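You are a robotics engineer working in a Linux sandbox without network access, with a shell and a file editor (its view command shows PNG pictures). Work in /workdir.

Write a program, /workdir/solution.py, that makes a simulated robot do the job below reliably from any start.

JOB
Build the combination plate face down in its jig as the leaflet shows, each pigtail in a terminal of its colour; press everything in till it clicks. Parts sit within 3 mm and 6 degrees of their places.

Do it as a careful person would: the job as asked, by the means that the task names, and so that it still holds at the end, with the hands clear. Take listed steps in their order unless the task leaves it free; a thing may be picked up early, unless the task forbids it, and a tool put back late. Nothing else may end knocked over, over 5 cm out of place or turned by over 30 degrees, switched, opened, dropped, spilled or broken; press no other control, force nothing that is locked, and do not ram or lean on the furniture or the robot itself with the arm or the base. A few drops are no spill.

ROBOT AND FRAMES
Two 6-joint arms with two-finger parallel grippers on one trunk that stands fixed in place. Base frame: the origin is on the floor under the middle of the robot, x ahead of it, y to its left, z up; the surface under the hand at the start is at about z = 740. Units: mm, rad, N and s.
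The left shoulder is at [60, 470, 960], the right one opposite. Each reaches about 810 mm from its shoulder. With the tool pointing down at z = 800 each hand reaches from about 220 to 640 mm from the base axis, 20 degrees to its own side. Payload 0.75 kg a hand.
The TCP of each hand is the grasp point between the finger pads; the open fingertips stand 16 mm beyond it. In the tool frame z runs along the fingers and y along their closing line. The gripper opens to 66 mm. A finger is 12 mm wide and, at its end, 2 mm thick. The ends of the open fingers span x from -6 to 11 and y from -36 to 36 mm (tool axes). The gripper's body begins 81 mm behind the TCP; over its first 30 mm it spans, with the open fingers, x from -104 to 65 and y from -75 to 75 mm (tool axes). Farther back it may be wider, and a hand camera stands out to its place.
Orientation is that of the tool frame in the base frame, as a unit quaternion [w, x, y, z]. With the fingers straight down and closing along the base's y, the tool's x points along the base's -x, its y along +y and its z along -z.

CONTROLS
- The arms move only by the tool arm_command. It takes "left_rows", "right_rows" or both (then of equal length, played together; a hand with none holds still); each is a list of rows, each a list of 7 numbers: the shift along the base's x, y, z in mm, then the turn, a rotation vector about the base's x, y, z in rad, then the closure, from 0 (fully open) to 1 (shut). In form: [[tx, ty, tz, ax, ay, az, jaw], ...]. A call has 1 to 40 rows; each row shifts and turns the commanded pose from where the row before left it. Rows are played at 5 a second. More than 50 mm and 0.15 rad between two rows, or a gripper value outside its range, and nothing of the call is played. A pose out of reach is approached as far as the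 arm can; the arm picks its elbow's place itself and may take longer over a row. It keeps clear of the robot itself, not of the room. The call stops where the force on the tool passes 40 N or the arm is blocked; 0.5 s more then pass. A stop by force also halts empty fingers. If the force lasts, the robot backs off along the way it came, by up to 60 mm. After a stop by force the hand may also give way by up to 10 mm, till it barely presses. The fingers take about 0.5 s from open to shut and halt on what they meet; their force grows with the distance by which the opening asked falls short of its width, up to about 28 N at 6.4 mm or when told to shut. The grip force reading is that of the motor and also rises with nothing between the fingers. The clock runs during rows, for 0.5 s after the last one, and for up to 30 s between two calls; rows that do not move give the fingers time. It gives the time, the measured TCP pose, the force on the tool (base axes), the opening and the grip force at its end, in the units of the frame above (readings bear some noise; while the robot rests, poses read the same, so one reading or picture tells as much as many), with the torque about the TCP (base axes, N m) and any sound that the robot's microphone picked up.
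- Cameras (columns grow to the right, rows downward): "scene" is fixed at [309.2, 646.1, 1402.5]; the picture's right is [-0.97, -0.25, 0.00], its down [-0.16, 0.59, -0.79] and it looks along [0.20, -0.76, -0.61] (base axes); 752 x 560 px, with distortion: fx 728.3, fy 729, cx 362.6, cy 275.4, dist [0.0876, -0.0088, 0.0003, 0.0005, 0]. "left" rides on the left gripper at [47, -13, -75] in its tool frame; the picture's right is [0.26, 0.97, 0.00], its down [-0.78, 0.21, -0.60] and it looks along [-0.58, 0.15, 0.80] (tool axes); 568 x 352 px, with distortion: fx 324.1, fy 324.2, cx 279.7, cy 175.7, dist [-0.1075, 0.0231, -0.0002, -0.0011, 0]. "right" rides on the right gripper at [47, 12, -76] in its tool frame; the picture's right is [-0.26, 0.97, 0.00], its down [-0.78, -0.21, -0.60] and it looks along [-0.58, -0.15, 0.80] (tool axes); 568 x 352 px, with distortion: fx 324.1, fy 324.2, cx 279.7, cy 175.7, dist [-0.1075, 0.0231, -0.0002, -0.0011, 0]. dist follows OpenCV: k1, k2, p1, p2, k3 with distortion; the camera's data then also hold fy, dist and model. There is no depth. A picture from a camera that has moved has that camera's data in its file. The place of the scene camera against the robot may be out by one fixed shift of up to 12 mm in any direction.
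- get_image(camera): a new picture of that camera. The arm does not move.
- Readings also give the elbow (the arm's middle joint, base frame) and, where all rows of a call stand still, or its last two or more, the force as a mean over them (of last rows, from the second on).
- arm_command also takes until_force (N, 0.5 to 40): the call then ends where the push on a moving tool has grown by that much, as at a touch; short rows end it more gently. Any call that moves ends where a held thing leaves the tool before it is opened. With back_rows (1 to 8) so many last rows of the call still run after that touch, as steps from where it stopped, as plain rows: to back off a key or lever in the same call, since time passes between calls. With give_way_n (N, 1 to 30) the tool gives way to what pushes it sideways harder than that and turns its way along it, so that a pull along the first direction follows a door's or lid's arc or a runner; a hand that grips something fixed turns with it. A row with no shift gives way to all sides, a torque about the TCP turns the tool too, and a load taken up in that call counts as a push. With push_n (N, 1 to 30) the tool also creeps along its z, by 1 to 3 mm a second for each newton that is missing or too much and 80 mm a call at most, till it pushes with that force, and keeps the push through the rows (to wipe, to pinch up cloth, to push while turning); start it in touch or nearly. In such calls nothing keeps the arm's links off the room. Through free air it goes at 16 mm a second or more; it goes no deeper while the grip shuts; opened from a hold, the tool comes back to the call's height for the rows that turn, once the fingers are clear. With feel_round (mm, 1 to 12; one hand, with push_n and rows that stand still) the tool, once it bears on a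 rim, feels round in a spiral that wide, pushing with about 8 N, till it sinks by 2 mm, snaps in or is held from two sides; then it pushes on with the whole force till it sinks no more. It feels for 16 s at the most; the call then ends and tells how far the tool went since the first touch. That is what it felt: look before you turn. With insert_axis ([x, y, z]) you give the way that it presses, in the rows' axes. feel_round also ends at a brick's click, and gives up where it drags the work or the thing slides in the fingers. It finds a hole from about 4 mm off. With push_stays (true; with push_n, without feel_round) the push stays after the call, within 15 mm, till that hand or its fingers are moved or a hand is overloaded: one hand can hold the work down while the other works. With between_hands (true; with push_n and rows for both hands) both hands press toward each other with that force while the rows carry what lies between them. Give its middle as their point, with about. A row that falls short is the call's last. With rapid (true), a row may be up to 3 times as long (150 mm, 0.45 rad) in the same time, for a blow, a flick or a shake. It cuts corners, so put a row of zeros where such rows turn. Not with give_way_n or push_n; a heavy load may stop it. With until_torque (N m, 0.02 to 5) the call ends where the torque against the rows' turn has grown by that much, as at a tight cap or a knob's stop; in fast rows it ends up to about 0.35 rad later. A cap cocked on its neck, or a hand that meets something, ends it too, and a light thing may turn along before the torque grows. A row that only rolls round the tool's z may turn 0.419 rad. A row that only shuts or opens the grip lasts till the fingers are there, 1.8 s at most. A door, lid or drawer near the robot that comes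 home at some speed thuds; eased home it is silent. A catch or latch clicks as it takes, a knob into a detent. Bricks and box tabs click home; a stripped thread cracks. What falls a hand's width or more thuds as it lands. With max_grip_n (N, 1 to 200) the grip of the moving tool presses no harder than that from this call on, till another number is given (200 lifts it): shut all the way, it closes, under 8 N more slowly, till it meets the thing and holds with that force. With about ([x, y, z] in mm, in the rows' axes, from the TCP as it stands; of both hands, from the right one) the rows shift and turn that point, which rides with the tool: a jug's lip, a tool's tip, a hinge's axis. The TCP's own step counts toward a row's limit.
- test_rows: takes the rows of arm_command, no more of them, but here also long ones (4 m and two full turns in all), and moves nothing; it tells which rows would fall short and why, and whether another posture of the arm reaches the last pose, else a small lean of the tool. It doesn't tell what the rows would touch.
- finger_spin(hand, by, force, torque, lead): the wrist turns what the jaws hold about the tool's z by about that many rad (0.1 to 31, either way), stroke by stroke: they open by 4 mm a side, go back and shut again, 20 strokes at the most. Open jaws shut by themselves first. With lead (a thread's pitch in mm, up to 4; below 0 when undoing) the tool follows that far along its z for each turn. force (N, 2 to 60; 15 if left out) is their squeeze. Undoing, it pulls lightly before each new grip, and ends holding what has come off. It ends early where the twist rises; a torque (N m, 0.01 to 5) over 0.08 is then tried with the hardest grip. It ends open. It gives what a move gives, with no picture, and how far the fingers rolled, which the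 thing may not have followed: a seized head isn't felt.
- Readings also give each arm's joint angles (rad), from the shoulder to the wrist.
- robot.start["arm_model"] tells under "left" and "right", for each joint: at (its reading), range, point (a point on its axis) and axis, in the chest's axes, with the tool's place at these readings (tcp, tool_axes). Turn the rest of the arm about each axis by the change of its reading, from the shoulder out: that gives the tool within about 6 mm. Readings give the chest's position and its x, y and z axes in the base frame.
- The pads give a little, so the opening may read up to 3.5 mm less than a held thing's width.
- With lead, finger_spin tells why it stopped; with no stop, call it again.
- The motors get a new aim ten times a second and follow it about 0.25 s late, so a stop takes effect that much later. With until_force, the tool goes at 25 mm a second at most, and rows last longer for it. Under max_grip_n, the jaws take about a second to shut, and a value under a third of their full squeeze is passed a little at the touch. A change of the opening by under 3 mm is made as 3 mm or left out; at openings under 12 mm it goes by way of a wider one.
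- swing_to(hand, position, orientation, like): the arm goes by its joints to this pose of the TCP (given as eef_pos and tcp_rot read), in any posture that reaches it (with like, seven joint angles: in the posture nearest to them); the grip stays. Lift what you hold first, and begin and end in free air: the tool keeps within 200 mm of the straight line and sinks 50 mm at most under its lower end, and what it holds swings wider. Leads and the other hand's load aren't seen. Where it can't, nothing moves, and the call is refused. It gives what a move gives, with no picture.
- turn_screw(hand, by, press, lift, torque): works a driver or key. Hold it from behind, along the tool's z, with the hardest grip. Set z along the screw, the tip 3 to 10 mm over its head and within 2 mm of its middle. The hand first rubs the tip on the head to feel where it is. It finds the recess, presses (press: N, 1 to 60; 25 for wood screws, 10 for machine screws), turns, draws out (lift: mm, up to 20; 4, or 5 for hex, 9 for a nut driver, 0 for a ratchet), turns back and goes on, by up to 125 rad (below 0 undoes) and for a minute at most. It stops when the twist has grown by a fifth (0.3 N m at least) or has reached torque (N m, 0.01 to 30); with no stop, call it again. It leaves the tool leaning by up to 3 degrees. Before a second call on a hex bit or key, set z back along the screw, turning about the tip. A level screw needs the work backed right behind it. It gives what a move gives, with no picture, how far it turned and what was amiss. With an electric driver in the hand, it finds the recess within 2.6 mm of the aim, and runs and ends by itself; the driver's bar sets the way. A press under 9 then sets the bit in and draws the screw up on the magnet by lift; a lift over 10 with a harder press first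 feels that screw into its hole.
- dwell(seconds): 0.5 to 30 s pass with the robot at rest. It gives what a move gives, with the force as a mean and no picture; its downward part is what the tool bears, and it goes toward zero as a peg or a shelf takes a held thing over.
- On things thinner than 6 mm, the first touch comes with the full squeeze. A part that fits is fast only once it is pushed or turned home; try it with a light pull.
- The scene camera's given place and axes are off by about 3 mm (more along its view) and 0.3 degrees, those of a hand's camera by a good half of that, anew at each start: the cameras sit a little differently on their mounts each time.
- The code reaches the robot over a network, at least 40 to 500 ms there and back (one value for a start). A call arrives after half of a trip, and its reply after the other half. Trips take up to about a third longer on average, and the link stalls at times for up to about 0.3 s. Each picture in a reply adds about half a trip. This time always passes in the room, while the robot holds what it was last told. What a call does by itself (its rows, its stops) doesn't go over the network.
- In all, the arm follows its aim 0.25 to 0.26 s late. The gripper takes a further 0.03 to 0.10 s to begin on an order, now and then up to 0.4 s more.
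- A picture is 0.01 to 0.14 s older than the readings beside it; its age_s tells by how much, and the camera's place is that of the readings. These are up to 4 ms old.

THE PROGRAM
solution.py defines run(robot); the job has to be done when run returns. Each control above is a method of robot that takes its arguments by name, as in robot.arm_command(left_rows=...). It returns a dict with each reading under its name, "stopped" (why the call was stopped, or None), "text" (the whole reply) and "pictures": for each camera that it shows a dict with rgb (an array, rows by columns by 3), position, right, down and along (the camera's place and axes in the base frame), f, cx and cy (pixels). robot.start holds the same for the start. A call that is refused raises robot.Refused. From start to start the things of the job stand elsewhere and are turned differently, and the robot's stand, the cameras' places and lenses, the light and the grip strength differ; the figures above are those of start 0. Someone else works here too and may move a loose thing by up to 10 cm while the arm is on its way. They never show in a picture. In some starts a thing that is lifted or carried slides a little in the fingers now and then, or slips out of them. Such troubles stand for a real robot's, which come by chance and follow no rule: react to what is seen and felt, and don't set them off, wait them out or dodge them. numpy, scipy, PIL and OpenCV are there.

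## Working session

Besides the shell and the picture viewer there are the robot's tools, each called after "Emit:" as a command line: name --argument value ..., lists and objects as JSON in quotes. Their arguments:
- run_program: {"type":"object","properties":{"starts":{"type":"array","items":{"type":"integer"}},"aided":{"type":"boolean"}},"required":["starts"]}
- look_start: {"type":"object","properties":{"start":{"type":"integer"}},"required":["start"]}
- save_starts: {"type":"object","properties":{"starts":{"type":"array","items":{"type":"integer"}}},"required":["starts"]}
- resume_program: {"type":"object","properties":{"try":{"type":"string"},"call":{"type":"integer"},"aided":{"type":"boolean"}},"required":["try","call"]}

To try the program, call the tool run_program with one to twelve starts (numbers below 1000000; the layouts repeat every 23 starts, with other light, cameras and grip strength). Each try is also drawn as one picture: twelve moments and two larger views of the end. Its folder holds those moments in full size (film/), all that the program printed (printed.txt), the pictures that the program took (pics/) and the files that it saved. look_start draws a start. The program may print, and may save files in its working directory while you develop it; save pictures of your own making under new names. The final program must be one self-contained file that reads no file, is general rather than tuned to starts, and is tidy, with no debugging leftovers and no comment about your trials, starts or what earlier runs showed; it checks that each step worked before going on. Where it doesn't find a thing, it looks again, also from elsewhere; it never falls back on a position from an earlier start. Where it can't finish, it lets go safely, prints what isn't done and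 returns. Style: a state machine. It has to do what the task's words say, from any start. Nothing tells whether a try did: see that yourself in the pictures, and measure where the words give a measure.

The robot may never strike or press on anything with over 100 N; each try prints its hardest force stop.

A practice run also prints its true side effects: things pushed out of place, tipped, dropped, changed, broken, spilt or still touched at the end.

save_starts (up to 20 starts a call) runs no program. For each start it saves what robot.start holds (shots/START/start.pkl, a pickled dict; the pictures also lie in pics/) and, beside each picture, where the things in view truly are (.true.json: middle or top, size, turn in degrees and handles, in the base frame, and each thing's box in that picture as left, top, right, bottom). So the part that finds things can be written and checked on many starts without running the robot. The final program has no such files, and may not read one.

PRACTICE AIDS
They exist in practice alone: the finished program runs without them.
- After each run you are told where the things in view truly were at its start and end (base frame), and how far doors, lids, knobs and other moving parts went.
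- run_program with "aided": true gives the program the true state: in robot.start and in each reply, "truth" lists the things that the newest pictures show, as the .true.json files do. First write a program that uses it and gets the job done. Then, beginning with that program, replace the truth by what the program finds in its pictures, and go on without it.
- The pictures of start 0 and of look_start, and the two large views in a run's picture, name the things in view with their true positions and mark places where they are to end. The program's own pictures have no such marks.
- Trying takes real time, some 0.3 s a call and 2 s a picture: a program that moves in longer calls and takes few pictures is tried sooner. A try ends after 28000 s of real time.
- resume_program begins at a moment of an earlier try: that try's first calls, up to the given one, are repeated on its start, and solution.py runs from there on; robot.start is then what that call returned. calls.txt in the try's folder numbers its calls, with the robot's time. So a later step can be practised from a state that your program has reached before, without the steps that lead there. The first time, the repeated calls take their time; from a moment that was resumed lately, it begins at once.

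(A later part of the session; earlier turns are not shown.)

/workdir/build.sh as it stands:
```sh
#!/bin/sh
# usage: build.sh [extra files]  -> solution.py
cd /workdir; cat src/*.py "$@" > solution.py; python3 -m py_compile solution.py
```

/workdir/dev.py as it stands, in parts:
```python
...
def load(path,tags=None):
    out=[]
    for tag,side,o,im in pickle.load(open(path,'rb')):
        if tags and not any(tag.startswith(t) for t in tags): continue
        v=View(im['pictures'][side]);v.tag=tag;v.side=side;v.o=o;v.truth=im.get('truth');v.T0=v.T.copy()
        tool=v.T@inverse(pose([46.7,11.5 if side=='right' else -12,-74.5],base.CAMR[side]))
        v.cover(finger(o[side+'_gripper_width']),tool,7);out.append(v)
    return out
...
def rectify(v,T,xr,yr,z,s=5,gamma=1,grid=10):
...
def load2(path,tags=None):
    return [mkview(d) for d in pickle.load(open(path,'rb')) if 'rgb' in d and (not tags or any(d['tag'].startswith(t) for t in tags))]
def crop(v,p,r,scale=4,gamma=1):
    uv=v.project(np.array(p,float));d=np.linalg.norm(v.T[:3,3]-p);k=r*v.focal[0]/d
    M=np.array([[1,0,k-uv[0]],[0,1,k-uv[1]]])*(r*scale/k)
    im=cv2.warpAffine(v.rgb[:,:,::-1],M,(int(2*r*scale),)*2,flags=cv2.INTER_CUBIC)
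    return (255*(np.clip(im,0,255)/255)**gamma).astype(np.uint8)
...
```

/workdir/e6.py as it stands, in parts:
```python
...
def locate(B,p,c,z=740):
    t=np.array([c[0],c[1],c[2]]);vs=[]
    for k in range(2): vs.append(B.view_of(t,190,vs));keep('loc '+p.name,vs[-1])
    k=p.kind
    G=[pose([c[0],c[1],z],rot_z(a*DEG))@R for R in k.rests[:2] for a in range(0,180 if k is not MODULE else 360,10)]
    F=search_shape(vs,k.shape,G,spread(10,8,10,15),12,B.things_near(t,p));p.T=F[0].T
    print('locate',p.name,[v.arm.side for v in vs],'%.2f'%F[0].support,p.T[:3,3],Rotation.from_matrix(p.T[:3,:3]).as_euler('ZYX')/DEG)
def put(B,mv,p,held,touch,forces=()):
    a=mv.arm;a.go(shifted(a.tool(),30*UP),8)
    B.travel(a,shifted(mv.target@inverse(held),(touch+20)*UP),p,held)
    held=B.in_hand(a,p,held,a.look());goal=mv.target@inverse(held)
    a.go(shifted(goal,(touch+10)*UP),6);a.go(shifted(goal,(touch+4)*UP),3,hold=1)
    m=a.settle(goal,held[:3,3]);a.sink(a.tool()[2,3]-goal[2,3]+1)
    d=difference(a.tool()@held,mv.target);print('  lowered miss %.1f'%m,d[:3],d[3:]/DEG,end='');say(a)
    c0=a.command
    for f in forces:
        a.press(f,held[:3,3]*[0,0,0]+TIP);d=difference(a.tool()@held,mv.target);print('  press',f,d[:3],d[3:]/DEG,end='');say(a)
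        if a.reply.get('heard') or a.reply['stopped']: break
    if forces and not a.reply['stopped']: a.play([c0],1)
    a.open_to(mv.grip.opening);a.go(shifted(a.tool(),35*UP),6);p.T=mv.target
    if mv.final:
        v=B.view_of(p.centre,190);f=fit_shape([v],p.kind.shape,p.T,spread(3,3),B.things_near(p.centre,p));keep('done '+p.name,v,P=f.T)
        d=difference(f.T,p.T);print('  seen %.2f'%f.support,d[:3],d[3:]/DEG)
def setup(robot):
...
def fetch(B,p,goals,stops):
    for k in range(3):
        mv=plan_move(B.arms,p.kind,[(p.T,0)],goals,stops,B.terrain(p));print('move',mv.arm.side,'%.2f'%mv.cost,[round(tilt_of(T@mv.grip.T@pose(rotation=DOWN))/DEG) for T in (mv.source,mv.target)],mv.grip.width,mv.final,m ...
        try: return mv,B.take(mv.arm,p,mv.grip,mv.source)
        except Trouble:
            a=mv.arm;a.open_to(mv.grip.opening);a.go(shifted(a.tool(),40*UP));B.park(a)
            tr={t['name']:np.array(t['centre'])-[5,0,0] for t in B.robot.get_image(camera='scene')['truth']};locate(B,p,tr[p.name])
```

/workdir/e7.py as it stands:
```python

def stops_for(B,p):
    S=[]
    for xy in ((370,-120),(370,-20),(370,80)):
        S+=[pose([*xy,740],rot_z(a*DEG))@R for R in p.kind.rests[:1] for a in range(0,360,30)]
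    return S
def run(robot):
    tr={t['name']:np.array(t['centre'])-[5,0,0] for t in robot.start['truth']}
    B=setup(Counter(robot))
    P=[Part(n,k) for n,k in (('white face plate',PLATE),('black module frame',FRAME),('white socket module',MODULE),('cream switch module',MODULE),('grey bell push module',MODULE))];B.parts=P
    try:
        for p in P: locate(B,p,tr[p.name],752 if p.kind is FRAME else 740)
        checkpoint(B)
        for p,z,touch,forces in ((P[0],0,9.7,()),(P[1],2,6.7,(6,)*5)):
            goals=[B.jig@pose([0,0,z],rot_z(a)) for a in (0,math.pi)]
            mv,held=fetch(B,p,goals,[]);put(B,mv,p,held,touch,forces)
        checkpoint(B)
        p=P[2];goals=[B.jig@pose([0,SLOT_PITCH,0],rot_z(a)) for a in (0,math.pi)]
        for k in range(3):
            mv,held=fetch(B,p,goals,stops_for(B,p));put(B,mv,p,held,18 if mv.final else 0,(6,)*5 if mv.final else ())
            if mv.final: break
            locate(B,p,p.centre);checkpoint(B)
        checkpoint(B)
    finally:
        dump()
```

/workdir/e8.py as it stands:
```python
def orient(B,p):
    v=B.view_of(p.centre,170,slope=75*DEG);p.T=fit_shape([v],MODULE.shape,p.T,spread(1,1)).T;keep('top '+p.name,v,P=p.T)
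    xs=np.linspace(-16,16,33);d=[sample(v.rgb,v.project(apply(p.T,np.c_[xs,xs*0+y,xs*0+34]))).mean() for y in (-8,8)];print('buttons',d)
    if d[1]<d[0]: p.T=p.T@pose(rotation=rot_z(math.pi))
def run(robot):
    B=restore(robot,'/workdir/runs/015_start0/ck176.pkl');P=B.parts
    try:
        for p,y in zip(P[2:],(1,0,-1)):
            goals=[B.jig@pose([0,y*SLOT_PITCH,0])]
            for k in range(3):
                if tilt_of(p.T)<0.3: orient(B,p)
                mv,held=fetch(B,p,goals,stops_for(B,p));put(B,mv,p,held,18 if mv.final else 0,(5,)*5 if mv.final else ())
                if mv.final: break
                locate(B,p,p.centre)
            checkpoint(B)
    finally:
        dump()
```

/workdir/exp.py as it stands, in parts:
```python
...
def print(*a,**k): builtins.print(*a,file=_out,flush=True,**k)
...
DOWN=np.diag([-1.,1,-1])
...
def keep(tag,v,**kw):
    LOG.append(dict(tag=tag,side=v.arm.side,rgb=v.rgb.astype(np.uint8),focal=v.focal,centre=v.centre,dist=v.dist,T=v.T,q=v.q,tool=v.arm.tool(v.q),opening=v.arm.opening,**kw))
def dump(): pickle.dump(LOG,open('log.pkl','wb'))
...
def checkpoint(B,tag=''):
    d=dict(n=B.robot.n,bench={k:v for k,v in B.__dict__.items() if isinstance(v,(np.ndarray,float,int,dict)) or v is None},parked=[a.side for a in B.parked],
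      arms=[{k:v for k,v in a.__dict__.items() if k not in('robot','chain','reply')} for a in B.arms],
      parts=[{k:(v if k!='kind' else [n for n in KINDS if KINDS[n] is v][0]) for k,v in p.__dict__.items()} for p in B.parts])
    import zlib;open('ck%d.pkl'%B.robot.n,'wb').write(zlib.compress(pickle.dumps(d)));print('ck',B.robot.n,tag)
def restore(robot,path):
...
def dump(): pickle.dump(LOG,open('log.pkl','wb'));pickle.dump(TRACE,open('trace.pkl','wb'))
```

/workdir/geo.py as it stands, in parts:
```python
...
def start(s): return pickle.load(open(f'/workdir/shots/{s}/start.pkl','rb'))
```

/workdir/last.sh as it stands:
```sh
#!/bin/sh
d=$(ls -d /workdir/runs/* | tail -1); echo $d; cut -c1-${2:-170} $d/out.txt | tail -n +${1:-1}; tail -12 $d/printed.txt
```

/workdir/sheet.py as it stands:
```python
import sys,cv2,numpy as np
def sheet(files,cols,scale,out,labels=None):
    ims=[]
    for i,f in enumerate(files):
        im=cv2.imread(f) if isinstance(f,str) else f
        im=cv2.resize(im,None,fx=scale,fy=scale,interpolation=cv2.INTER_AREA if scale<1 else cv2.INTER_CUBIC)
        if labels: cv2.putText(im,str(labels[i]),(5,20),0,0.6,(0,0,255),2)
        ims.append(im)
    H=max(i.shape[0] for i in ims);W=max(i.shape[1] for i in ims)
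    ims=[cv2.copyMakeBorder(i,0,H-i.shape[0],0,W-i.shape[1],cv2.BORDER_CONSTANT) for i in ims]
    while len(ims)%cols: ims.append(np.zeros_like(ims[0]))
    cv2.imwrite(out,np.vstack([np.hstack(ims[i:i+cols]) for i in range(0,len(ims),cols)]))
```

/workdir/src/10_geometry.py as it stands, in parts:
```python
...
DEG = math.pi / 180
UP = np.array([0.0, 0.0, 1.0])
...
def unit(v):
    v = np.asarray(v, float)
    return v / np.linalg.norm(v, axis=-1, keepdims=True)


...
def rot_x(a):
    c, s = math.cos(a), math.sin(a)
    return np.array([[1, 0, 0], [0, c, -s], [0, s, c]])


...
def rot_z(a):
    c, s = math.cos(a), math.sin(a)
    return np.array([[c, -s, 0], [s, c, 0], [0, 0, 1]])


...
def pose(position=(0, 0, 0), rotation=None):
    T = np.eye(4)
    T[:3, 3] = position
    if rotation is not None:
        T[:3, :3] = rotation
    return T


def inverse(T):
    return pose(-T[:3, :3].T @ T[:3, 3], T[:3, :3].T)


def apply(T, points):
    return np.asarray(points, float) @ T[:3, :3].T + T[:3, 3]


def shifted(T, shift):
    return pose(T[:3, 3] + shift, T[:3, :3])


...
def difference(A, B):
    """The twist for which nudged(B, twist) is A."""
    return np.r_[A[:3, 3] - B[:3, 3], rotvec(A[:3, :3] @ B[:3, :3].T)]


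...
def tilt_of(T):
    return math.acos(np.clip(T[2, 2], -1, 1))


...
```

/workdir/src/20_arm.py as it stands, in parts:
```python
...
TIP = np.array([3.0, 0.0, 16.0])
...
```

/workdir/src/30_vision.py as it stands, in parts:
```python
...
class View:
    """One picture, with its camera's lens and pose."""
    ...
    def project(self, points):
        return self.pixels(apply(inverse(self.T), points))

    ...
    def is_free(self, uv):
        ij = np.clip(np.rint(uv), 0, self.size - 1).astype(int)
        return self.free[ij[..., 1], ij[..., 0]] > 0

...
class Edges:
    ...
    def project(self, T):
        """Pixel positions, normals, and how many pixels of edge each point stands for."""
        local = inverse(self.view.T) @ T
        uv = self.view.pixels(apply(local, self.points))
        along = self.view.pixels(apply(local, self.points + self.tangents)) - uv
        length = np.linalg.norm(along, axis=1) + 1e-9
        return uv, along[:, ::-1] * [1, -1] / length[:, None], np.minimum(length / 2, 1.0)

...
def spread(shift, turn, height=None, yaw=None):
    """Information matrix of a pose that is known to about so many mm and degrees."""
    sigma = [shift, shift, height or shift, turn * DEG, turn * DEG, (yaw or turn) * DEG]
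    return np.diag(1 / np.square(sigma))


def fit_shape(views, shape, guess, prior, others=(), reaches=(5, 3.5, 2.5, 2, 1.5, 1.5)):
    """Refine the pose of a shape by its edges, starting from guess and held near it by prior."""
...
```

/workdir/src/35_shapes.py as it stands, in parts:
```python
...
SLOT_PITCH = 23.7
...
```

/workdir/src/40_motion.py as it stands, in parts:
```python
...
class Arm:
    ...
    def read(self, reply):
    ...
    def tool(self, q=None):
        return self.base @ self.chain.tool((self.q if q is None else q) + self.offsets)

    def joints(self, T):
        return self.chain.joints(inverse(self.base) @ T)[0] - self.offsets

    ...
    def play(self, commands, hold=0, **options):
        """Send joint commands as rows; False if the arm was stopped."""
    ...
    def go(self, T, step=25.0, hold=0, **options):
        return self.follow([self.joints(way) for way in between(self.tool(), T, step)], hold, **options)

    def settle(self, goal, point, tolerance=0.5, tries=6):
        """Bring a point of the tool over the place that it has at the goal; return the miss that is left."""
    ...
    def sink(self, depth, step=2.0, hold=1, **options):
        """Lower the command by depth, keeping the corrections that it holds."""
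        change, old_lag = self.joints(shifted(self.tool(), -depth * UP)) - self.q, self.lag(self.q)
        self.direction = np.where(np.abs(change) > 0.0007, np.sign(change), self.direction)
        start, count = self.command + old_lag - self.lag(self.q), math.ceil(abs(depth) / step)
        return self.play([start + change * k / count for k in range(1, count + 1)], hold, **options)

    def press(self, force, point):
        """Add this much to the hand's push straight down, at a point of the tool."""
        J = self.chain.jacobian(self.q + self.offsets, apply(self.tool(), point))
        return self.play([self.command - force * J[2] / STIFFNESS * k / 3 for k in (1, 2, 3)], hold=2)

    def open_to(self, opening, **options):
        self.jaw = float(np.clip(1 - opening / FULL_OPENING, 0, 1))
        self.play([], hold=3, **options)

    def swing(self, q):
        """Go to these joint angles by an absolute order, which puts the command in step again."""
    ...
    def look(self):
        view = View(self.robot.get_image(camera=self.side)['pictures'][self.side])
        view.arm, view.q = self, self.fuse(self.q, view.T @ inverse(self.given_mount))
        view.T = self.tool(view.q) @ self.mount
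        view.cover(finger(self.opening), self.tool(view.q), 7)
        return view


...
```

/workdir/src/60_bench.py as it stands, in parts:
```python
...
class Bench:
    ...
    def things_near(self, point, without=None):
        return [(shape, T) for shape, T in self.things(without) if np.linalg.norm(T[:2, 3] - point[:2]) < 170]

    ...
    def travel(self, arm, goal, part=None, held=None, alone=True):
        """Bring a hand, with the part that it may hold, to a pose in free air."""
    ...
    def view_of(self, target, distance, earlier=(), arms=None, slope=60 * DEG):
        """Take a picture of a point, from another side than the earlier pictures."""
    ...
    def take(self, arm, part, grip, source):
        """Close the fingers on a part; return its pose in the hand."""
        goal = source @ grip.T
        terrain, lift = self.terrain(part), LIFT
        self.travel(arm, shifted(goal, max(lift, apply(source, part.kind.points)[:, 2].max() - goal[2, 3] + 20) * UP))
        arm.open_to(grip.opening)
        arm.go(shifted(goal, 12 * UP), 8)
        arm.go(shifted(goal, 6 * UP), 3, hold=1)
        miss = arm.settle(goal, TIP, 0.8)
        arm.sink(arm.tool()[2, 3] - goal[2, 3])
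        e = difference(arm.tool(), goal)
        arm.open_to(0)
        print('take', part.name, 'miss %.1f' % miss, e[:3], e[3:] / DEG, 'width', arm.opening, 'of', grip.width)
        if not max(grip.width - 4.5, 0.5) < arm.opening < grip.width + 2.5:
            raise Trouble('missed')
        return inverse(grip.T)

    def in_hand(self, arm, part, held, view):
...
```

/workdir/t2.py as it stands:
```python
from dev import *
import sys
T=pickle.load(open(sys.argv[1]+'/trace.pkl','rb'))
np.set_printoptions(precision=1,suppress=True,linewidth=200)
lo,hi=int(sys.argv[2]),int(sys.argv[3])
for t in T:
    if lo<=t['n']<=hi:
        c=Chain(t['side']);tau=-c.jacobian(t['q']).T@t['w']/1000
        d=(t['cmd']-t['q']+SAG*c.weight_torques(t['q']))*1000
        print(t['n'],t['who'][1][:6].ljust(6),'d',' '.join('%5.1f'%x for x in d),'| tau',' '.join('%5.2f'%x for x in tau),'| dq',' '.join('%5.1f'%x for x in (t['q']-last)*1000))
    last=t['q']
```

```bash
cd /workdir && ./last.sh 1 200; python3 t2.py runs/017_start0 191 200
```

```text
/workdir/runs/018_start0
start [0. 0. 0.] [0. 0. 0.] 39.3 [1.5 0.1 7.9] {'stopped': None, 'arm_model': {'left': {'at': [0.95504, 0.53878, 0.0, 0.90286, 0.0, 1.71514, 0.95278], 'range': [[-3.05433, 3.05433], [-1.81514, 1.22173
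sink [ 0.26  1.35 -0.63] [ 0.68 -0.09  0.07] 39.3 [ 5.4  4.4 13.7] {'stopped': None}
sink [ 0.27  1.33 -0.63] [ 0.68 -0.1   0.1 ] 39.3 [-1.1 -2.5 14.1] {'stopped': None}
sink [ 0.37  1.5  -0.69] [ 0.75 -0.15  0.19] 39.3 [-3.  -5.8 17.2] {'stopped': None}
sink [ 0.51  1.56 -0.93] [ 0.74 -0.13  0.2 ] 39.3 [-21.3 -22.3  21.3] {'stopped': None}
sink [ 0.63  1.64 -0.84] [ 0.76 -0.15  0.27] 39.3 [-17.9 -18.3  20.7] {'stopped': None}
sink [ 0.6   1.65 -0.92] [ 0.75 -0.16  0.3 ] 39.3 [-16.9 -19.5  22.2] {'stopped': None}
sink [ 0.6   1.65 -0.92] [ 0.75 -0.16  0.3 ] 39.3 [-16.8 -17.7  22.5] {'stopped': None}
sink [ 0.69  1.61 -0.92] [ 0.77 -0.19  0.36] 39.3 [-17.6 -18.9  21.9] {'stopped': None}
sink [ 0.29  1.66 -0.53] [ 0.78 -0.06  0.44] 39.3 [-2.2 -2.2  5.3] {'stopped': 'stopped in row 2 (right hand): the force on the tool passed its limit at 40 N (the readings are from after the stop); th
sink [ 0.29  1.66 -0.53] [ 0.78 -0.06  0.44] 39.3 [2.9 1.2 5.4] {'stopped': None, 'stops so far': '1, the hardest at 40 N'}
sink [ 0.19  1.63 -0.56] [ 0.75 -0.07  0.5 ] 39.3 [3.7 1.4 6.6] {'stopped': None, 'stops so far': '1, the hardest at 40 N'}
sink [ 0.21  1.61 -0.56] [ 0.76 -0.09  0.56] 39.3 [3.7 2.3 6. ] {'stopped': None, 'stops so far': '1, the hardest at 40 N'}
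sink [ 0.21  1.61 -0.56] [ 0.76 -0.09  0.56] 39.3 [3.3 2.1 6.3] {'stopped': None, 'stops so far': '1, the hardest at 40 N'}
press [ 0.26  1.66 -0.62] [ 1.02 -0.17  0.59] 39.3 [ 2.6  0.9 11.1] {'stopped': None, 'stops so far': '1, the hardest at 40 N'}
press [ 0.33  1.56 -0.69] [ 1.04 -0.15  0.52] 39.3 [ 8.   8.3 14.1] {'stopped': None, 'stops so far': '1, the hardest at 40 N'}
rel [ 0.09  1.61 -0.29] [ 0.66 -0.25  0.56] 39.3 [-3.7 -4.6  2.9] {'stopped': None, 'stops so far': '1, the hardest at 40 N'}
up [ 5.77  5.74 62.21] [ 1.49 -1.2   0.31] 39.3 [-0.6 -0.2 -5.4] {'stopped': None, 'stops so far': '1, the hardest at 40 N'}
192 follow d  -2.4 -27.7  11.0   5.3  -6.0  -1.8 | tau  0.82  0.59  3.63 -0.04  3.17  0.00 | dq  -8.3 -10.9  80.7  38.6 -87.6 -48.3
193 follow d  -1.2  20.5   8.6   1.2   1.0  -2.3 | tau  0.28  2.66  2.23 -0.13  0.84  0.04 | dq  -1.2   6.3   7.1   6.3 -19.1  -4.1
194 settle d   1.7  23.4   9.7  -3.1  -7.8  -1.7 | tau  0.01  2.22  1.92 -0.30  0.73 -0.07 | dq   7.2  17.7   4.3 -11.4 -16.7   4.9
195 settle d  -1.0  26.5   3.6   2.1   2.4  -3.3 | tau  0.00  2.20  1.77 -0.25  0.61 -0.03 | dq   2.7   4.4   6.7  -7.4 -18.3   0.2
196 settle d  -2.9  27.1   5.8  -0.4   4.2   1.9 | tau -0.11  2.21  0.57 -0.03 -0.41  0.05 | dq  -1.3   0.5   2.3   5.3  -1.9  -4.7
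197 settle d  -3.7  27.5   7.6   1.7   4.5   4.2 | tau  0.03  1.93  1.33 -0.08  0.41  0.02 | dq  -0.4   0.1   0.0   2.0  -0.2  -2.3
198 settle d  -1.2  28.3   3.3  -7.2  10.7   7.2 | tau  0.45  8.90  7.02 -0.55  2.54  0.15 | dq  -3.0  -0.1   4.4  10.4  -6.3  -3.0
199 settle d  -0.9  28.6   5.6  -4.3   7.9  -2.6 | tau  0.59  4.93  2.78 -0.14  0.53  0.02 | dq  -0.3  -0.5   1.2   1.3  -0.5  -0.4
200 sink   d  -1.3  34.7   6.5  -1.3  -4.9  -5.4 | tau  0.57  7.60  4.74 -0.51  0.89  0.02 | dq   0.4   0.2   0.5   0.2  -3.8  -0.1
```

```bash
cd /workdir && cat > e9.py <<'EOF'
def run(robot):
    B=restore(robot,'/workdir/runs/017_start0/ck212.pkl');a=B.right;p=B.parts[2]
    def rep(tag):
        d=difference(a.tool(),G);print(tag,d[:3],d[3:]/DEG,a.opening,a.wrench[:3],a.reply.get('heard'),bool(a.reply['stopped']))
    def see():
        vs=[]
        for k in range(3): vs.append(B.view_of(p.centre,150,vs,slope=45*DEG));keep('see',vs[-1])
        for q in B.parts[:3]:
            f=fit_shape(vs,q.kind.shape,q.T,spread(3,3),B.things_near(p.centre,q));d=difference(f.T,q.T);print('  seen %.2f'%f.support,q.name,d[:3],d[3:]/DEG)
    see()
    R=rot_x(20*DEG)@DOWN@rot_z(math.pi/2)
    c=np.array([[-4.5,0,16],[10.5,0,16]]);c=c[np.argmin((c@R.T)[:,2])]
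    G=pose(apply(p.T,[0,0,34])-R@c,R)
    B.travel(a,shifted(G,30*UP));a.open_to(12);a.go(shifted(G,10*UP),5);a.go(shifted(G,5*UP),3,1);a.settle(shifted(G,5*UP),c);rep('hover')
    a.sink(a.tool()[2,3]-G[2,3]);rep('touch');c0=a.command
    for k in range(9):
        a.press(4,c);rep('press')
        if a.reply['stopped'] or a.reply.get('heard'): break
    if not a.reply['stopped']: a.play([c0],1)
    a.go(shifted(a.tool(),30*UP),5);see();checkpoint(B)
    dump()
EOF
./build.sh exp.py e6.py e9.py
```

```text
(no output)
```

Emit:
resume_program --try "017_start0" --call 212

```text
start 0: the program ran to its end; ended at 435 s after 46 calls; force stops 1, the hardest at 40 N; side effects: none; picture: runs/019_start0/film.png
truly, at the start (base frame, mm): white face plate middle [313.0, -52.0, 744.0], turned 64.0 degrees; black module frame middle [558.0, 168.0, 761.0], turned -129.0 degrees; white socket module middle [311.0, -208.0, 751.0], turned 84.0 degrees; cream switch module middle [624.0, -107.0, 751.0], turned 88.0 degrees; grey bell push module middle [628.0, -34.0, 751.0], turned 68.0 degrees; blue pigtail middle [548.0, -168.0, 788.0], turned -90.0 degrees; green pigtail middle [549.0, -200.0, 788.0], turned -90.0 degrees; red pigtail middle [511.0, -167.0, 788.0], turned -90.0 degrees; black pigtail middle [548.0, -232.0, 788.0], turned -90.0 degrees; brown pigtail middle [511.0, -198.0, 788.0], turned -90.0 degrees; yellow pigtail middle [547.0, -264.0, 788.0], turned -90.0 degrees; white pigtail middle [512.0, -232.0, 788.0], turned -90.0 degrees; third blue terminal lever middle [443.0, -364.0, 776.0], turned to 60.0 degrees (shut 0.0, open 60.0); third orange terminal lever middle [460.0, -356.0, 776.0], turned to 60.0 degrees (shut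 0.0, open 60.0); second blue terminal lever middle [452.0, -382.0, 776.0], turned to 60.0 degrees (shut 0.0, open 60.0); second orange terminal lever middle [469.0, -374.0, 776.0], turned to 60.0 degrees (shut 0.0, open 60.0)
truly, at the end (base frame, mm): white face plate middle [490.0, -29.0, 762.0], turned -90.0 degrees; black module frame middle [490.0, -29.0, 768.0], turned 90.0 degrees; white socket module middle [490.0, -5.0, 775.0], turned -90.0 degrees; cream switch module middle [624.0, -107.0, 751.0], turned 88.0 degrees; grey bell push module middle [628.0, -34.0, 751.0], turned 68.0 degrees; red pigtail middle [511.0, -167.0, 788.0], turned -90.0 degrees; brown pigtail middle [511.0, -198.0, 788.0], turned -90.0 degrees; white pigtail middle [512.0, -232.0, 788.0], turned -90.0 degrees; second blue terminal lever middle [452.0, -382.0, 776.0], turned to 60.0 degrees (shut 0.0, open 60.0); third blue terminal lever middle [443.0, -364.0, 776.0], turned to 60.0 degrees (shut 0.0, open 60.0); first blue terminal lever middle [460.0, -399.0, 776.0], turned to 60.0 degrees (shut 0.0, open 60.0); second orange terminal lever middle [469.0, -374.0, 776.0], turned to 60.0 degrees (shut 0.0, open 60.0); third orange terminal lever middle [460.0, -356.0, 776.0], turned to 60.0 degrees (shut 0.0, open 60.0); first orange terminal lever middle [477.0, -392.0, 776.0], turned to 60.0 degrees (shut 0.0, open 60.0); combination plate leaflet middle [787.0, 6.0, 873.0], turned -90.0 degrees; lever-terminal switch middle [460.0, -378.0, 754.0], turned -65.0 degrees
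truly, parts that move: third blue terminal lever turns from 0 (shut) to 60 (open) degrees: 60 at the start, 60 to 60 on the way, 60 at the end; third orange terminal lever turns from 0 (shut) to 60 (open) degrees: 60 at the start, 60 to 60 on the way, 60 at the end; second blue terminal lever turns from 0 (shut) to 60 (open) degrees: 60 at the start, 60 to 60 on the way, 60 at the end; second orange terminal lever turns from 0 (shut) to 60 (open) degrees: 60 at the start, 60 to 60 on the way, 60 at the end; first orange terminal lever turns from 0 (shut) to 60 (open) degrees: 60 at the start, 60 to 60 on the way, 60 at the end; first blue terminal lever turns from 0 (shut) to 60 (open) degrees: 60 at the start, 60 to 60 on the way, 60 at the end
```

```bash
cd /workdir && ./last.sh 1 200
```

```text
/workdir/runs/019_start0
  seen 0.71 white face plate [0.33 0.59 1.05] [ 0.55 -0.62  0.  ]
  seen 0.47 black module frame [-0.18 -0.15  0.75] [-0.23  0.43 -0.05]
  seen 0.60 white socket module [0.58 1.72 0.43] [ 2.12 -0.02 -0.5 ]
hover [ 0.42 -0.63  5.39] [ 0.11 -0.13  0.15] 12.3 [ 5.8  5.1 -3.2] None False
touch [ 0.44  0.05 -0.03] [0.16 0.03 0.01] 12.0 [-2.5 -2.   3. ] None False
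press [ 1.5   0.69 -0.12] [ 0.46 -0.24  0.2 ] 12.0 [ 6.7  4.5 11. ] None False
press [ 1.42  0.6  -0.11] [ 0.55 -0.21  0.06] 12.0 [ 6.2  4.7 13.2] None False
press [ 1.31  0.56 -0.24] [ 0.59 -0.28  0.05] 12.0 [12.6 10.9 17.3] None False
press [ 1.34  0.42 -0.34] [ 0.58 -0.27  0.04] 12.0 [ 5.9  5.  18.5] None False
press [ 1.27  0.3  -0.52] [ 0.6  -0.26 -0.08] 12.0 [14.3 13.8 24.9] None False
press [ 0.92  0.23 -0.55] [ 0.66 -0.14 -0.07] 12.0 [ 7.2  6.5 28.1] None False
press [ 0.95  0.09 -0.65] [ 0.65 -0.13 -0.08] 12.0 [ 4.6  3.6 31.5] None False
press [ 0.9  -0.12 -0.03] [ 0.76 -0.14 -0.07] 12.0 [-5.  -5.   5.2] None True
  seen 0.81 white face plate [-0.04 -0.08  0.74] [ 0.08 -0.3  -0.14]
  seen 0.46 black module frame [-0.02  0.11  1.07] [-0.28 -0.44  0.01]
  seen 0.69 white socket module [0.3  2.09 1.12] [ 1.99 -0.31  0.15]
ck 258 
```

```bash
cd /workdir && cat > t1.py <<'EOF'
from dev import *
V=load2('runs/019_start0/log.pkl')[3:]
ims=[crop(v,[486,-10,775],42,6.5,0.8) for v in V]
V=load2('runs/015_start0/log.pkl',['loc black'])
ims+=[crop(v,[554,168,760],62,4.4,0.5) for v in V]
V=load2('runs/017_start0/log.pkl',['held'])
ims+=[crop(v,V[0].d['P'][:3,3]+[0,0,10],42,6.5,0.8) for v in V]
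sheet(ims,3,1,'v/t.png')
EOF
python3 t1.py
```

```text
(no output)
```

View /workdir/v/t.png

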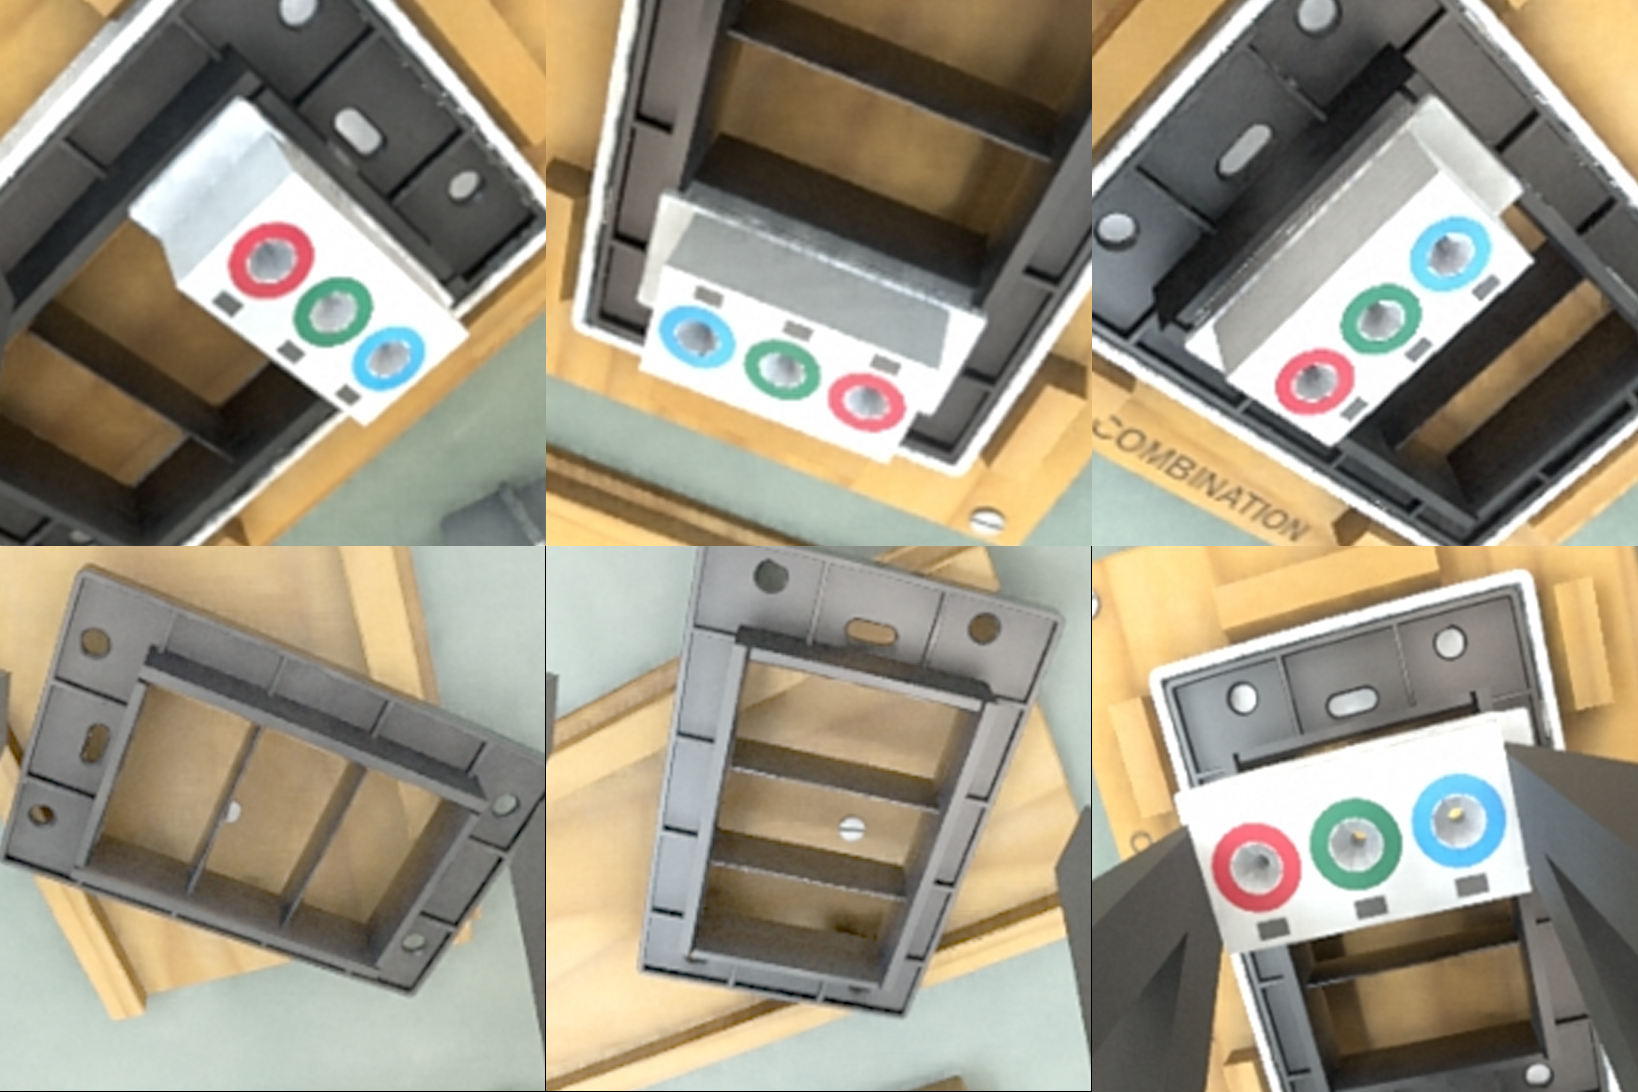

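```bash
cd /workdir && sed -i 's/miss = arm.settle(goal, TIP, 0.8)/miss = arm.settle(shifted(goal, 6 * UP), TIP, 0.8)/' src/60_bench.py && sed -i 's/m=a.settle(goal,held\[:3,3\])/m=a.settle(shifted(goal,(touch+4)*UP),held[:3,3])/' e6.py && cat > e9.py <<'EOF'
def run(robot):
    B=restore(robot,'/workdir/runs/019_start0/ck258.pkl');a=B.right;p=B.parts[2]
    def rep(tag):
        d=difference(a.tool(),G);print(tag,d[:3],d[3:]/DEG,a.opening,a.wrench[:3],a.reply.get('heard'),bool(a.reply['stopped']))
    p.T=shifted(p.T,[0.3,1.2,0.5]);mv,held=fetch(B,p,[p.T],[]);G=a.tool()
    for k in range(1,7):
        a.go(shifted(G,k*k*1.5*UP),2,2);a.settle(shifted(G,k*k*1.5*UP),TIP,0.5,2);rep('up')
    dump()
EOF
./build.sh exp.py e6.py e9.py
```

```text
(no output)
```

Emit:
resume_program --try "019_start0" --call 258

```text
start 0: the program ran to its end; ended at 477 s after 24 calls; force stops 1, the hardest at 40 N; side effects: combi socket is still touched; picture: runs/020_start0/film.png
truly, at the start (base frame, mm): white face plate middle [313.0, -52.0, 744.0], turned 64.0 degrees; black module frame middle [558.0, 168.0, 761.0], turned -129.0 degrees; white socket module middle [311.0, -208.0, 751.0], turned 84.0 degrees; cream switch module middle [624.0, -107.0, 751.0], turned 88.0 degrees; grey bell push module middle [628.0, -34.0, 751.0], turned 68.0 degrees; blue pigtail middle [548.0, -168.0, 788.0], turned -90.0 degrees; green pigtail middle [549.0, -200.0, 788.0], turned -90.0 degrees; red pigtail middle [511.0, -167.0, 788.0], turned -90.0 degrees; black pigtail middle [548.0, -232.0, 788.0], turned -90.0 degrees; brown pigtail middle [511.0, -198.0, 788.0], turned -90.0 degrees; yellow pigtail middle [547.0, -264.0, 788.0], turned -90.0 degrees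; white pigtail middle [512.0, -232.0, 788.0], turned -90.0 degrees; third blue terminal lever middle [443.0, -364.0, 776.0], turned to 60.0 degrees (shut 0.0, open 60.0); third orange terminal lever middle [460.0, -356.0, 776.0], turned to 60.0 degrees (shut 0.0, open 60.0); second blue terminal lever middle [452.0, -382.0, 776.0], turned to 60.0 degrees (shut 0.0, open 60.0); second orange terminal lever middle [469.0, -374.0, 776.0], turned to 60.0 degrees (shut 0.0, open 60.0)
truly, at the end (base frame, mm): white face plate middle [490.0, -30.0, 762.0], turned -90.0 degrees; black module frame middle [490.0, -30.0, 768.0], turned 90.0 degrees; white socket module middle [492.0, -6.0, 827.0], turned -90.0 degrees; cream switch module middle [624.0, -107.0, 751.0], turned 88.0 degrees; grey bell push module middle [628.0, -34.0, 751.0], turned 68.0 degrees; blue pigtail middle [548.0, -168.0, 788.0], turned -90.0 degrees; green pigtail middle [549.0, -200.0, 788.0], turned -90.0 degrees; red pigtail middle [511.0, -167.0, 788.0], turned -90.0 degrees; brown pigtail middle [511.0, -198.0, 788.0], turned -90.0 degrees; white pigtail middle [512.0, -232.0, 788.0], turned -90.0 degrees; combination plate leaflet middle [787.0, 6.0, 873.0], turned -90.0 degrees; third orange terminal lever middle [460.0, -356.0, 776.0], turned to 60.0 degrees (shut 0.0, open 60.0); third blue terminal lever middle [443.0, -364.0, 776.0], turned to 60.0 degrees (shut 0.0, open 60.0); second orange terminal lever middle [469.0, -374.0, 776.0], turned to 60.0 degrees (shut 0.0, open 60.0); second blue terminal lever middle [452.0, -382.0, 776.0], turned to 60.0 degrees (shut 0.0, open 60.0); lever-terminal switch middle [460.0, -378.0, 754.0], turned -65.0 degrees
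truly, parts that move: third blue terminal lever turns from 0 (shut) to 60 (open) degrees: 60 at the start, 60 to 60 on the way, 60 at the end; third orange terminal lever turns from 0 (shut) to 60 (open) degrees: 60 at the start, 60 to 60 on the way, 60 at the end; second blue terminal lever turns from 0 (shut) to 60 (open) degrees: 60 at the start, 60 to 60 on the way, 60 at the end; second orange terminal lever turns from 0 (shut) to 60 (open) degrees: 60 at the start, 60 to 60 on the way, 60 at the end; first blue terminal lever turns from 0 (shut) to 60 (open) degrees: 60 at the start, 60 to 60 on the way, 60 at the end; first orange terminal lever turns from 0 (shut) to 60 (open) degrees: 60 at the start, 60 to 60 on the way, 60 at the end
```

```bash
cd /workdir && ./last.sh 1 200
```

```text
/workdir/runs/020_start0
move right 0.76 [20, 20] 40 True [486.35  -4.75 757.96]
take white socket module miss 0.6 [0.77 0.58 1.15] [-0.02 -0.08 -0.19] width 39.3 of 40
up [-0.13  0.    2.16] [-0.01  0.15 -0.12] 39.3 [-3.1 -2.2 -3.9] None False
up [-0.14 -0.2   8.45] [-0.18  0.24 -0.06] 39.3 [ 4.5  5.5 -2.8] None False
up [-0.22 -0.    8.27] [-0.33  0.09 -0.14] 39.3 [ 4.4  5.7 -3.8] None False
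up [ 0.3  -0.36 26.37] [-0.35  0.16  0.32] 39.3 [0.8 1.2 1.7] None False
up [ 0.12  0.58 38.64] [ 0.04  0.04 -0.11] 39.3 [ 3.9  3.8 -3. ] None False
up [ 0.44 -0.71 51.83] [-0.35 -0.06 -0.09] 39.3 [3.5 3.9 3.2] None False
```

```bash
cd /workdir && cat > e9.py <<'EOF'
def run(robot):
    B=restore(robot,'/workdir/runs/019_start0/ck258.pkl');a=B.right;p=B.parts[2];B.robot.n=282
    a.read(robot.start);a.jaw=1.0;a.swing(a.q);held=inverse(a.tool())@shifted(p.T,[0.3,1.2,52.5])
    def rep(tag):
        d=difference(a.tool()@held,G);print(tag,d[:3],d[3:]/DEG,a.wrench[:3],a.reply.get('heard'),bool(a.reply['stopped']))
    held=B.in_hand(a,p,held,a.look())
    for y in (22.5,0,-23):
        G=B.jig@pose([0,y,0]);goal=G@inverse(held)
        a.swing(a.joints(shifted(goal,45*UP)));a.go(shifted(goal,28*UP),5);a.go(shifted(goal,22*UP),3,1);a.settle(shifted(goal,22*UP),held[:3,3]);rep('hover %.1f'%y)
        a.sink(a.tool()[2,3]-goal[2,3]-8);rep('half');a.sink(a.tool()[2,3]-goal[2,3]);rep('low');c0=a.command
        for k in range(5):
            a.press(6,TIP);rep('press')
            if a.reply['stopped'] or a.reply.get('heard'): break
        if a.heard: break
        if not a.reply['stopped']: a.play([c0],1)
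        for k in (3,8,14,22,40): a.go(shifted(goal,k*UP),2,1)
    dump()
EOF
./build.sh exp.py e6.py e9.py
```

```text
(no output)
```

Emit:
resume_program --try "020_start0" --call 282

```text
start 0: the program ran to its end; ended at 549 s after 54 calls; force stops 2, the hardest at 40 N; side effects: combi socket is still touched; picture: runs/021_start0/film.png
truly, at the start (base frame, mm): white face plate middle [313.0, -52.0, 744.0], turned 64.0 degrees; black module frame middle [558.0, 168.0, 761.0], turned -129.0 degrees; white socket module middle [311.0, -208.0, 751.0], turned 84.0 degrees; cream switch module middle [624.0, -107.0, 751.0], turned 88.0 degrees; grey bell push module middle [628.0, -34.0, 751.0], turned 68.0 degrees; blue pigtail middle [548.0, -168.0, 788.0], turned -90.0 degrees; green pigtail middle [549.0, -200.0, 788.0], turned -90.0 degrees; red pigtail middle [511.0, -167.0, 788.0], turned -90.0 degrees; black pigtail middle [548.0, -232.0, 788.0], turned -90.0 degrees; brown pigtail middle [511.0, -198.0, 788.0], turned -90.0 degrees; yellow pigtail middle [547.0, -264.0, 788.0], turned -90.0 degrees; white pigtail middle [512.0, -232.0, 788.0], turned -90.0 degrees; third blue terminal lever middle [443.0, -364.0, 776.0], turned to 60.0 degrees (shut 0.0, open 60.0); third orange terminal lever middle [460.0, -356.0, 776.0], turned to 60.0 degrees (shut 0.0, open 60.0); second blue terminal lever middle [452.0, -382.0, 776.0], turned to 60.0 degrees (shut 0.0, open 60.0); second orange terminal lever middle [469.0, -374.0, 776.0], turned to 60.0 degrees (shut 0.0, open 60.0)
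truly, at the end (base frame, mm): white face plate middle [491.0, -29.0, 762.0], turned -90.0 degrees; black module frame middle [491.0, -29.0, 768.0], turned 90.0 degrees; white socket module middle [491.0, -53.0, 775.0], turned -90.0 degrees; cream switch module middle [624.0, -107.0, 751.0], turned 88.0 degrees; grey bell push module middle [628.0, -34.0, 751.0], turned 68.0 degrees; red pigtail middle [511.0, -167.0, 788.0], turned -90.0 degrees; brown pigtail middle [511.0, -198.0, 788.0], turned -90.0 degrees; white pigtail middle [512.0, -232.0, 788.0], turned -90.0 degrees; combination plate leaflet middle [787.0, 6.0, 873.0], turned -90.0 degrees; third orange terminal lever middle [460.0, -356.0, 776.0], turned to 60.0 degrees (shut 0.0, open 60.0); third blue terminal lever middle [443.0, -364.0, 776.0], turned to 60.0 degrees (shut 0.0, open 60.0); second orange terminal lever middle [469.0, -374.0, 776.0], turned to 60.0 degrees (shut 0.0, open 60.0); lever-terminal switch middle [460.0, -378.0, 754.0], turned -65.0 degrees; second blue terminal lever middle [452.0, -382.0, 776.0], turned to 60.0 degrees (shut 0.0, open 60.0); first orange terminal lever middle [477.0, -392.0, 776.0], turned to 60.0 degrees (shut 0.0, open 60.0); first blue terminal lever middle [460.0, -399.0, 776.0], turned to 60.0 degrees (shut 0.0, open 60.0)
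truly, parts that move: third blue terminal lever turns from 0 (shut) to 60 (open) degrees: 60 at the start, 60 to 60 on the way, 60 at the end; third orange terminal lever turns from 0 (shut) to 60 (open) degrees: 60 at the start, 60 to 60 on the way, 60 at the end; second blue terminal lever turns from 0 (shut) to 60 (open) degrees: 60 at the start, 60 to 60 on the way, 60 at the end; second orange terminal lever turns from 0 (shut) to 60 (open) degrees: 60 at the start, 60 to 60 on the way, 60 at the end; first blue terminal lever turns from 0 (shut) to 60 (open) degrees: 60 at the start, 60 to 60 on the way, 60 at the end; first orange terminal lever turns from 0 (shut) to 60 (open) degrees: 60 at the start, 60 to 60 on the way, 60 at the end
```

```bash
cd /workdir && ./last.sh 1 200
```

```text
/workdir/runs/021_start0
  in hand 0.72 [ 1.19 -0.63 -1.06] [ 0.51 -0.37 -0.11]
hover 22.5 [ 1.22  1.23 21.85] [ 0.29 -0.01  0.15] [-2.5 -3.3  0.2] None False
half [-1.01  1.14  8.84] [0.09 0.39 0.07] [-4.2 -2.5  1.9] None False
low [-0.35  1.28  1.96] [0.19 0.15 0.04] [4.2 4.5 2.8] None False
press [0.31 1.21 1.29] [ 0.38 -0.24  0.36] [-6.9 -6.1  9.6] None False
press [0.01 0.93 1.22] [ 0.31 -0.17  0.38] [ 4.4  6.  13.4] None False
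press [-0.13  0.73  1.06] [ 0.24 -0.08  0.42] [-3.3 -1.9 18.2] None False
press [0.06 0.93 0.94] [ 0.26 -0.15  0.41] [ 7.4 10.1 23.3] None False
press [-0.29  0.82  1.36] [ 0.27 -0.15  0.53] [-3.  -2.9  3.1] None True
hover 0.0 [-0.69 -0.02 18.81] [ 0.22  0.37 -0.  ] [-1.1 -1.   0.6] None False
half [-0.94 -0.77  8.84] [0.16 0.66 0.1 ] [-3.4 -3.4  2.7] None False
low [ 0.51 -0.26  1.66] [0.27 0.29 0.16] [1.4 1.6 2.3] None False
press [0.92 0.23 1.35] [ 0.55  0.2  -0.03] [ 6.3  6.7 13.5] None False
press [0.98 0.14 1.27] [ 0.56  0.21 -0.04] [ 3.6  3.6 15.6] None False
press [0.91 0.07 0.9 ] [0.5  0.16 0.11] [ 8.9  8.8 23.1] None False
press [ 0.87 -0.13  0.81] [0.56 0.21 0.13] [ 7.5  6.6 26.8] None False
press [0.67 0.05 1.33] [0.69 0.19 0.14] [-1.6 -1.7  3.3] None True
hover -23.0 [-0.19  0.   20.2 ] [0.05 0.17 0.05] [-11.3  -9.7   0.5] None False
half [ 0.81  0.13 12.75] [0.2  0.22 0.04] [-1.6 -2.7  6.4] None False
low [ 0.93 -0.07  6.63] [ 0.38  0.06 -0.07] [-1.6 -3.5 12.1] None False
press [0.71 0.11 4.03] [ 0.64  0.07 -0.29] [-7.9 -7.5 15.9] None False
press [0.81 0.09 2.38] [ 0.66  0.07 -0.15] [ 4.4  3.8 18.1] None False
press [ 0.65 -0.18  1.12] [ 0.64  0.06 -0.17] [-5.1 -3.5 18.8] snap False
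```

```bash
cd /workdir
ls v | head -80; ls runs/00[1-5]*/pics | head -60
```

```text
a.png
b.png
t.png
runs/002_start1/pics:
000_left.json
000_left.png
000_right.json
000_right.png
000_scene.json
000_scene.png

runs/004_start0/pics:
000_left.json
000_left.png
000_right.json
000_right.png
000_scene.json
000_scene.png
005_right.json
005_right.png
007_right.json
007_right.png
009_right.json
009_right.png
012_right.json
012_right.png
014_right.json
014_right.png
020_left.json
020_left.png
022_left.json
022_left.png
025_left.json
025_left.png
027_left.json
027_left.png

runs/005_start0/pics:
000_left.json
000_left.png
000_right.json
000_right.png
000_scene.json
000_scene.png
005_right.json
005_right.png
009_right.json
009_right.png
014_right.json
014_right.png
019_right.json
019_right.png
024_right.json
024_right.png
028_right.json
028_right.png
033_right.json
033_right.png
038_right.json
038_right.png
043_right.json
043_right.png
048_right.json
```

```bash
cd /workdir && cat > t1.py <<'EOF'
from dev import *
# rectify the leaflet from the calibrated views that see its lower right corner best
V=load2('runs/015_start0/log.pkl')+load2('runs/008_start0/log.pkl')
a=59*DEG;L=pose([689,0,740],np.array([[0,-1,0],[math.cos(a),0,math.sin(a)],[-math.sin(a),0,math.cos(a)]]).T)
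c=apply(L,[160,55,0]);R=[]
for v in V:
    P=apply(L,[[x,y,0] for x in (115,160,205) for y in (15,55,95)]);ok=v.is_free(v.project(P))&(apply(inverse(v.T),P)[:,2]>30)
    d=v.T[:3,3]-c;R.append((ok.mean()**3*abs(unit(d)@L[:3,2])/np.linalg.norm(d),v))
R.sort(key=lambda r:-r[0])
ims=[rectify(v,L,(90,220),(0,120),0,s=5,grid=1000) for _,v in R[:2]]
s=View(pickle.load(open('shots/0/start.pkl','rb'))['pictures']['scene'])
sheet(ims,2,1,'v/t.png')
EOF
python3 t1.py
```

```text
(no output)
```

View /workdir/v/t.png

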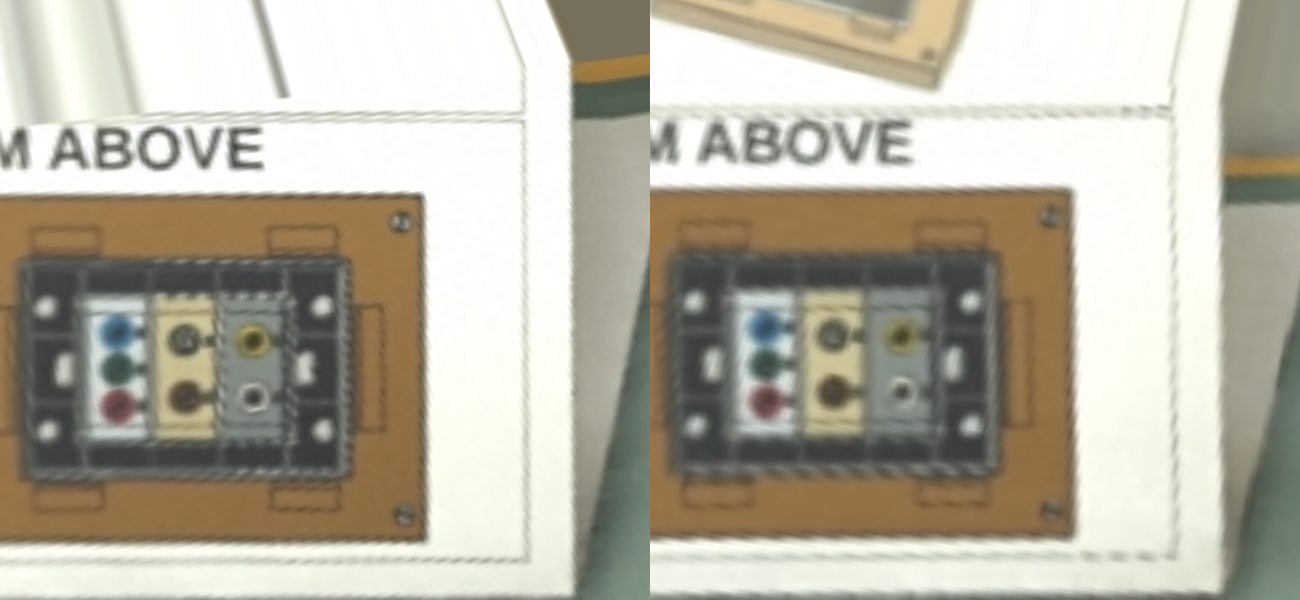

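```bash
cd /workdir && cat > t1.py <<'EOF'
from dev import *
import zlib
V=load2('runs/008_start0/log.pkl',['frame'])
T=pose([553.25,167.63,751.85],rot_z(140.41*DEG))@pose(rotation=rot_z(math.pi/2))
V.sort(key=lambda v:-unit(v.T[:3,3]-T[:3,3])[2])
ims=[rectify(v,T,(-60,60),(-40,40),2.5,s=6.5,gamma=0.45,grid=1000) for v in V[:3]]
v=load2('runs/015_start0/log.pkl',['held black'])[0];ims.append(rectify(v,v.d['P']@pose(rotation=rot_z(math.pi/2)),(-60,60),(-40,40),2.5,s=6.5,gamma=0.6,grid=1000))
sheet(ims,2,1,'v/t.png')
EOF
python3 t1.py
cat > e9.py <<'EOF'
def run(robot):
    B=restore(robot,'/workdir/runs/015_start0/ck88.pkl');P=B.parts
    try:
        for p,z,touch,forces,ang in ((P[0],0,9.7,(),(0,math.pi)),(P[1],2,6.7,(6,)*5,(math.pi,))):
            goals=[B.jig@pose([0,0,z],rot_z(a)) for a in ang]
            mv,held=fetch(B,p,goals,[]);put(B,mv,p,held,touch,forces)
        checkpoint(B)
        p=P[2];goals=[B.jig@pose([0,SLOT_PITCH,0])]
        for k in range(3):
            if tilt_of(p.T)<0.3: orient(B,p)
            mv,held=fetch(B,p,goals,stops_for(B,p));put(B,mv,p,held,18 if mv.final else 0,(5,)*5 if mv.final else ())
            if mv.final: break
            locate(B,p,p.centre)
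        checkpoint(B)
    finally:
        dump()
EOF
./build.sh exp.py e6.py e7.py e8.py e9.py
```

```text
(no output)
```

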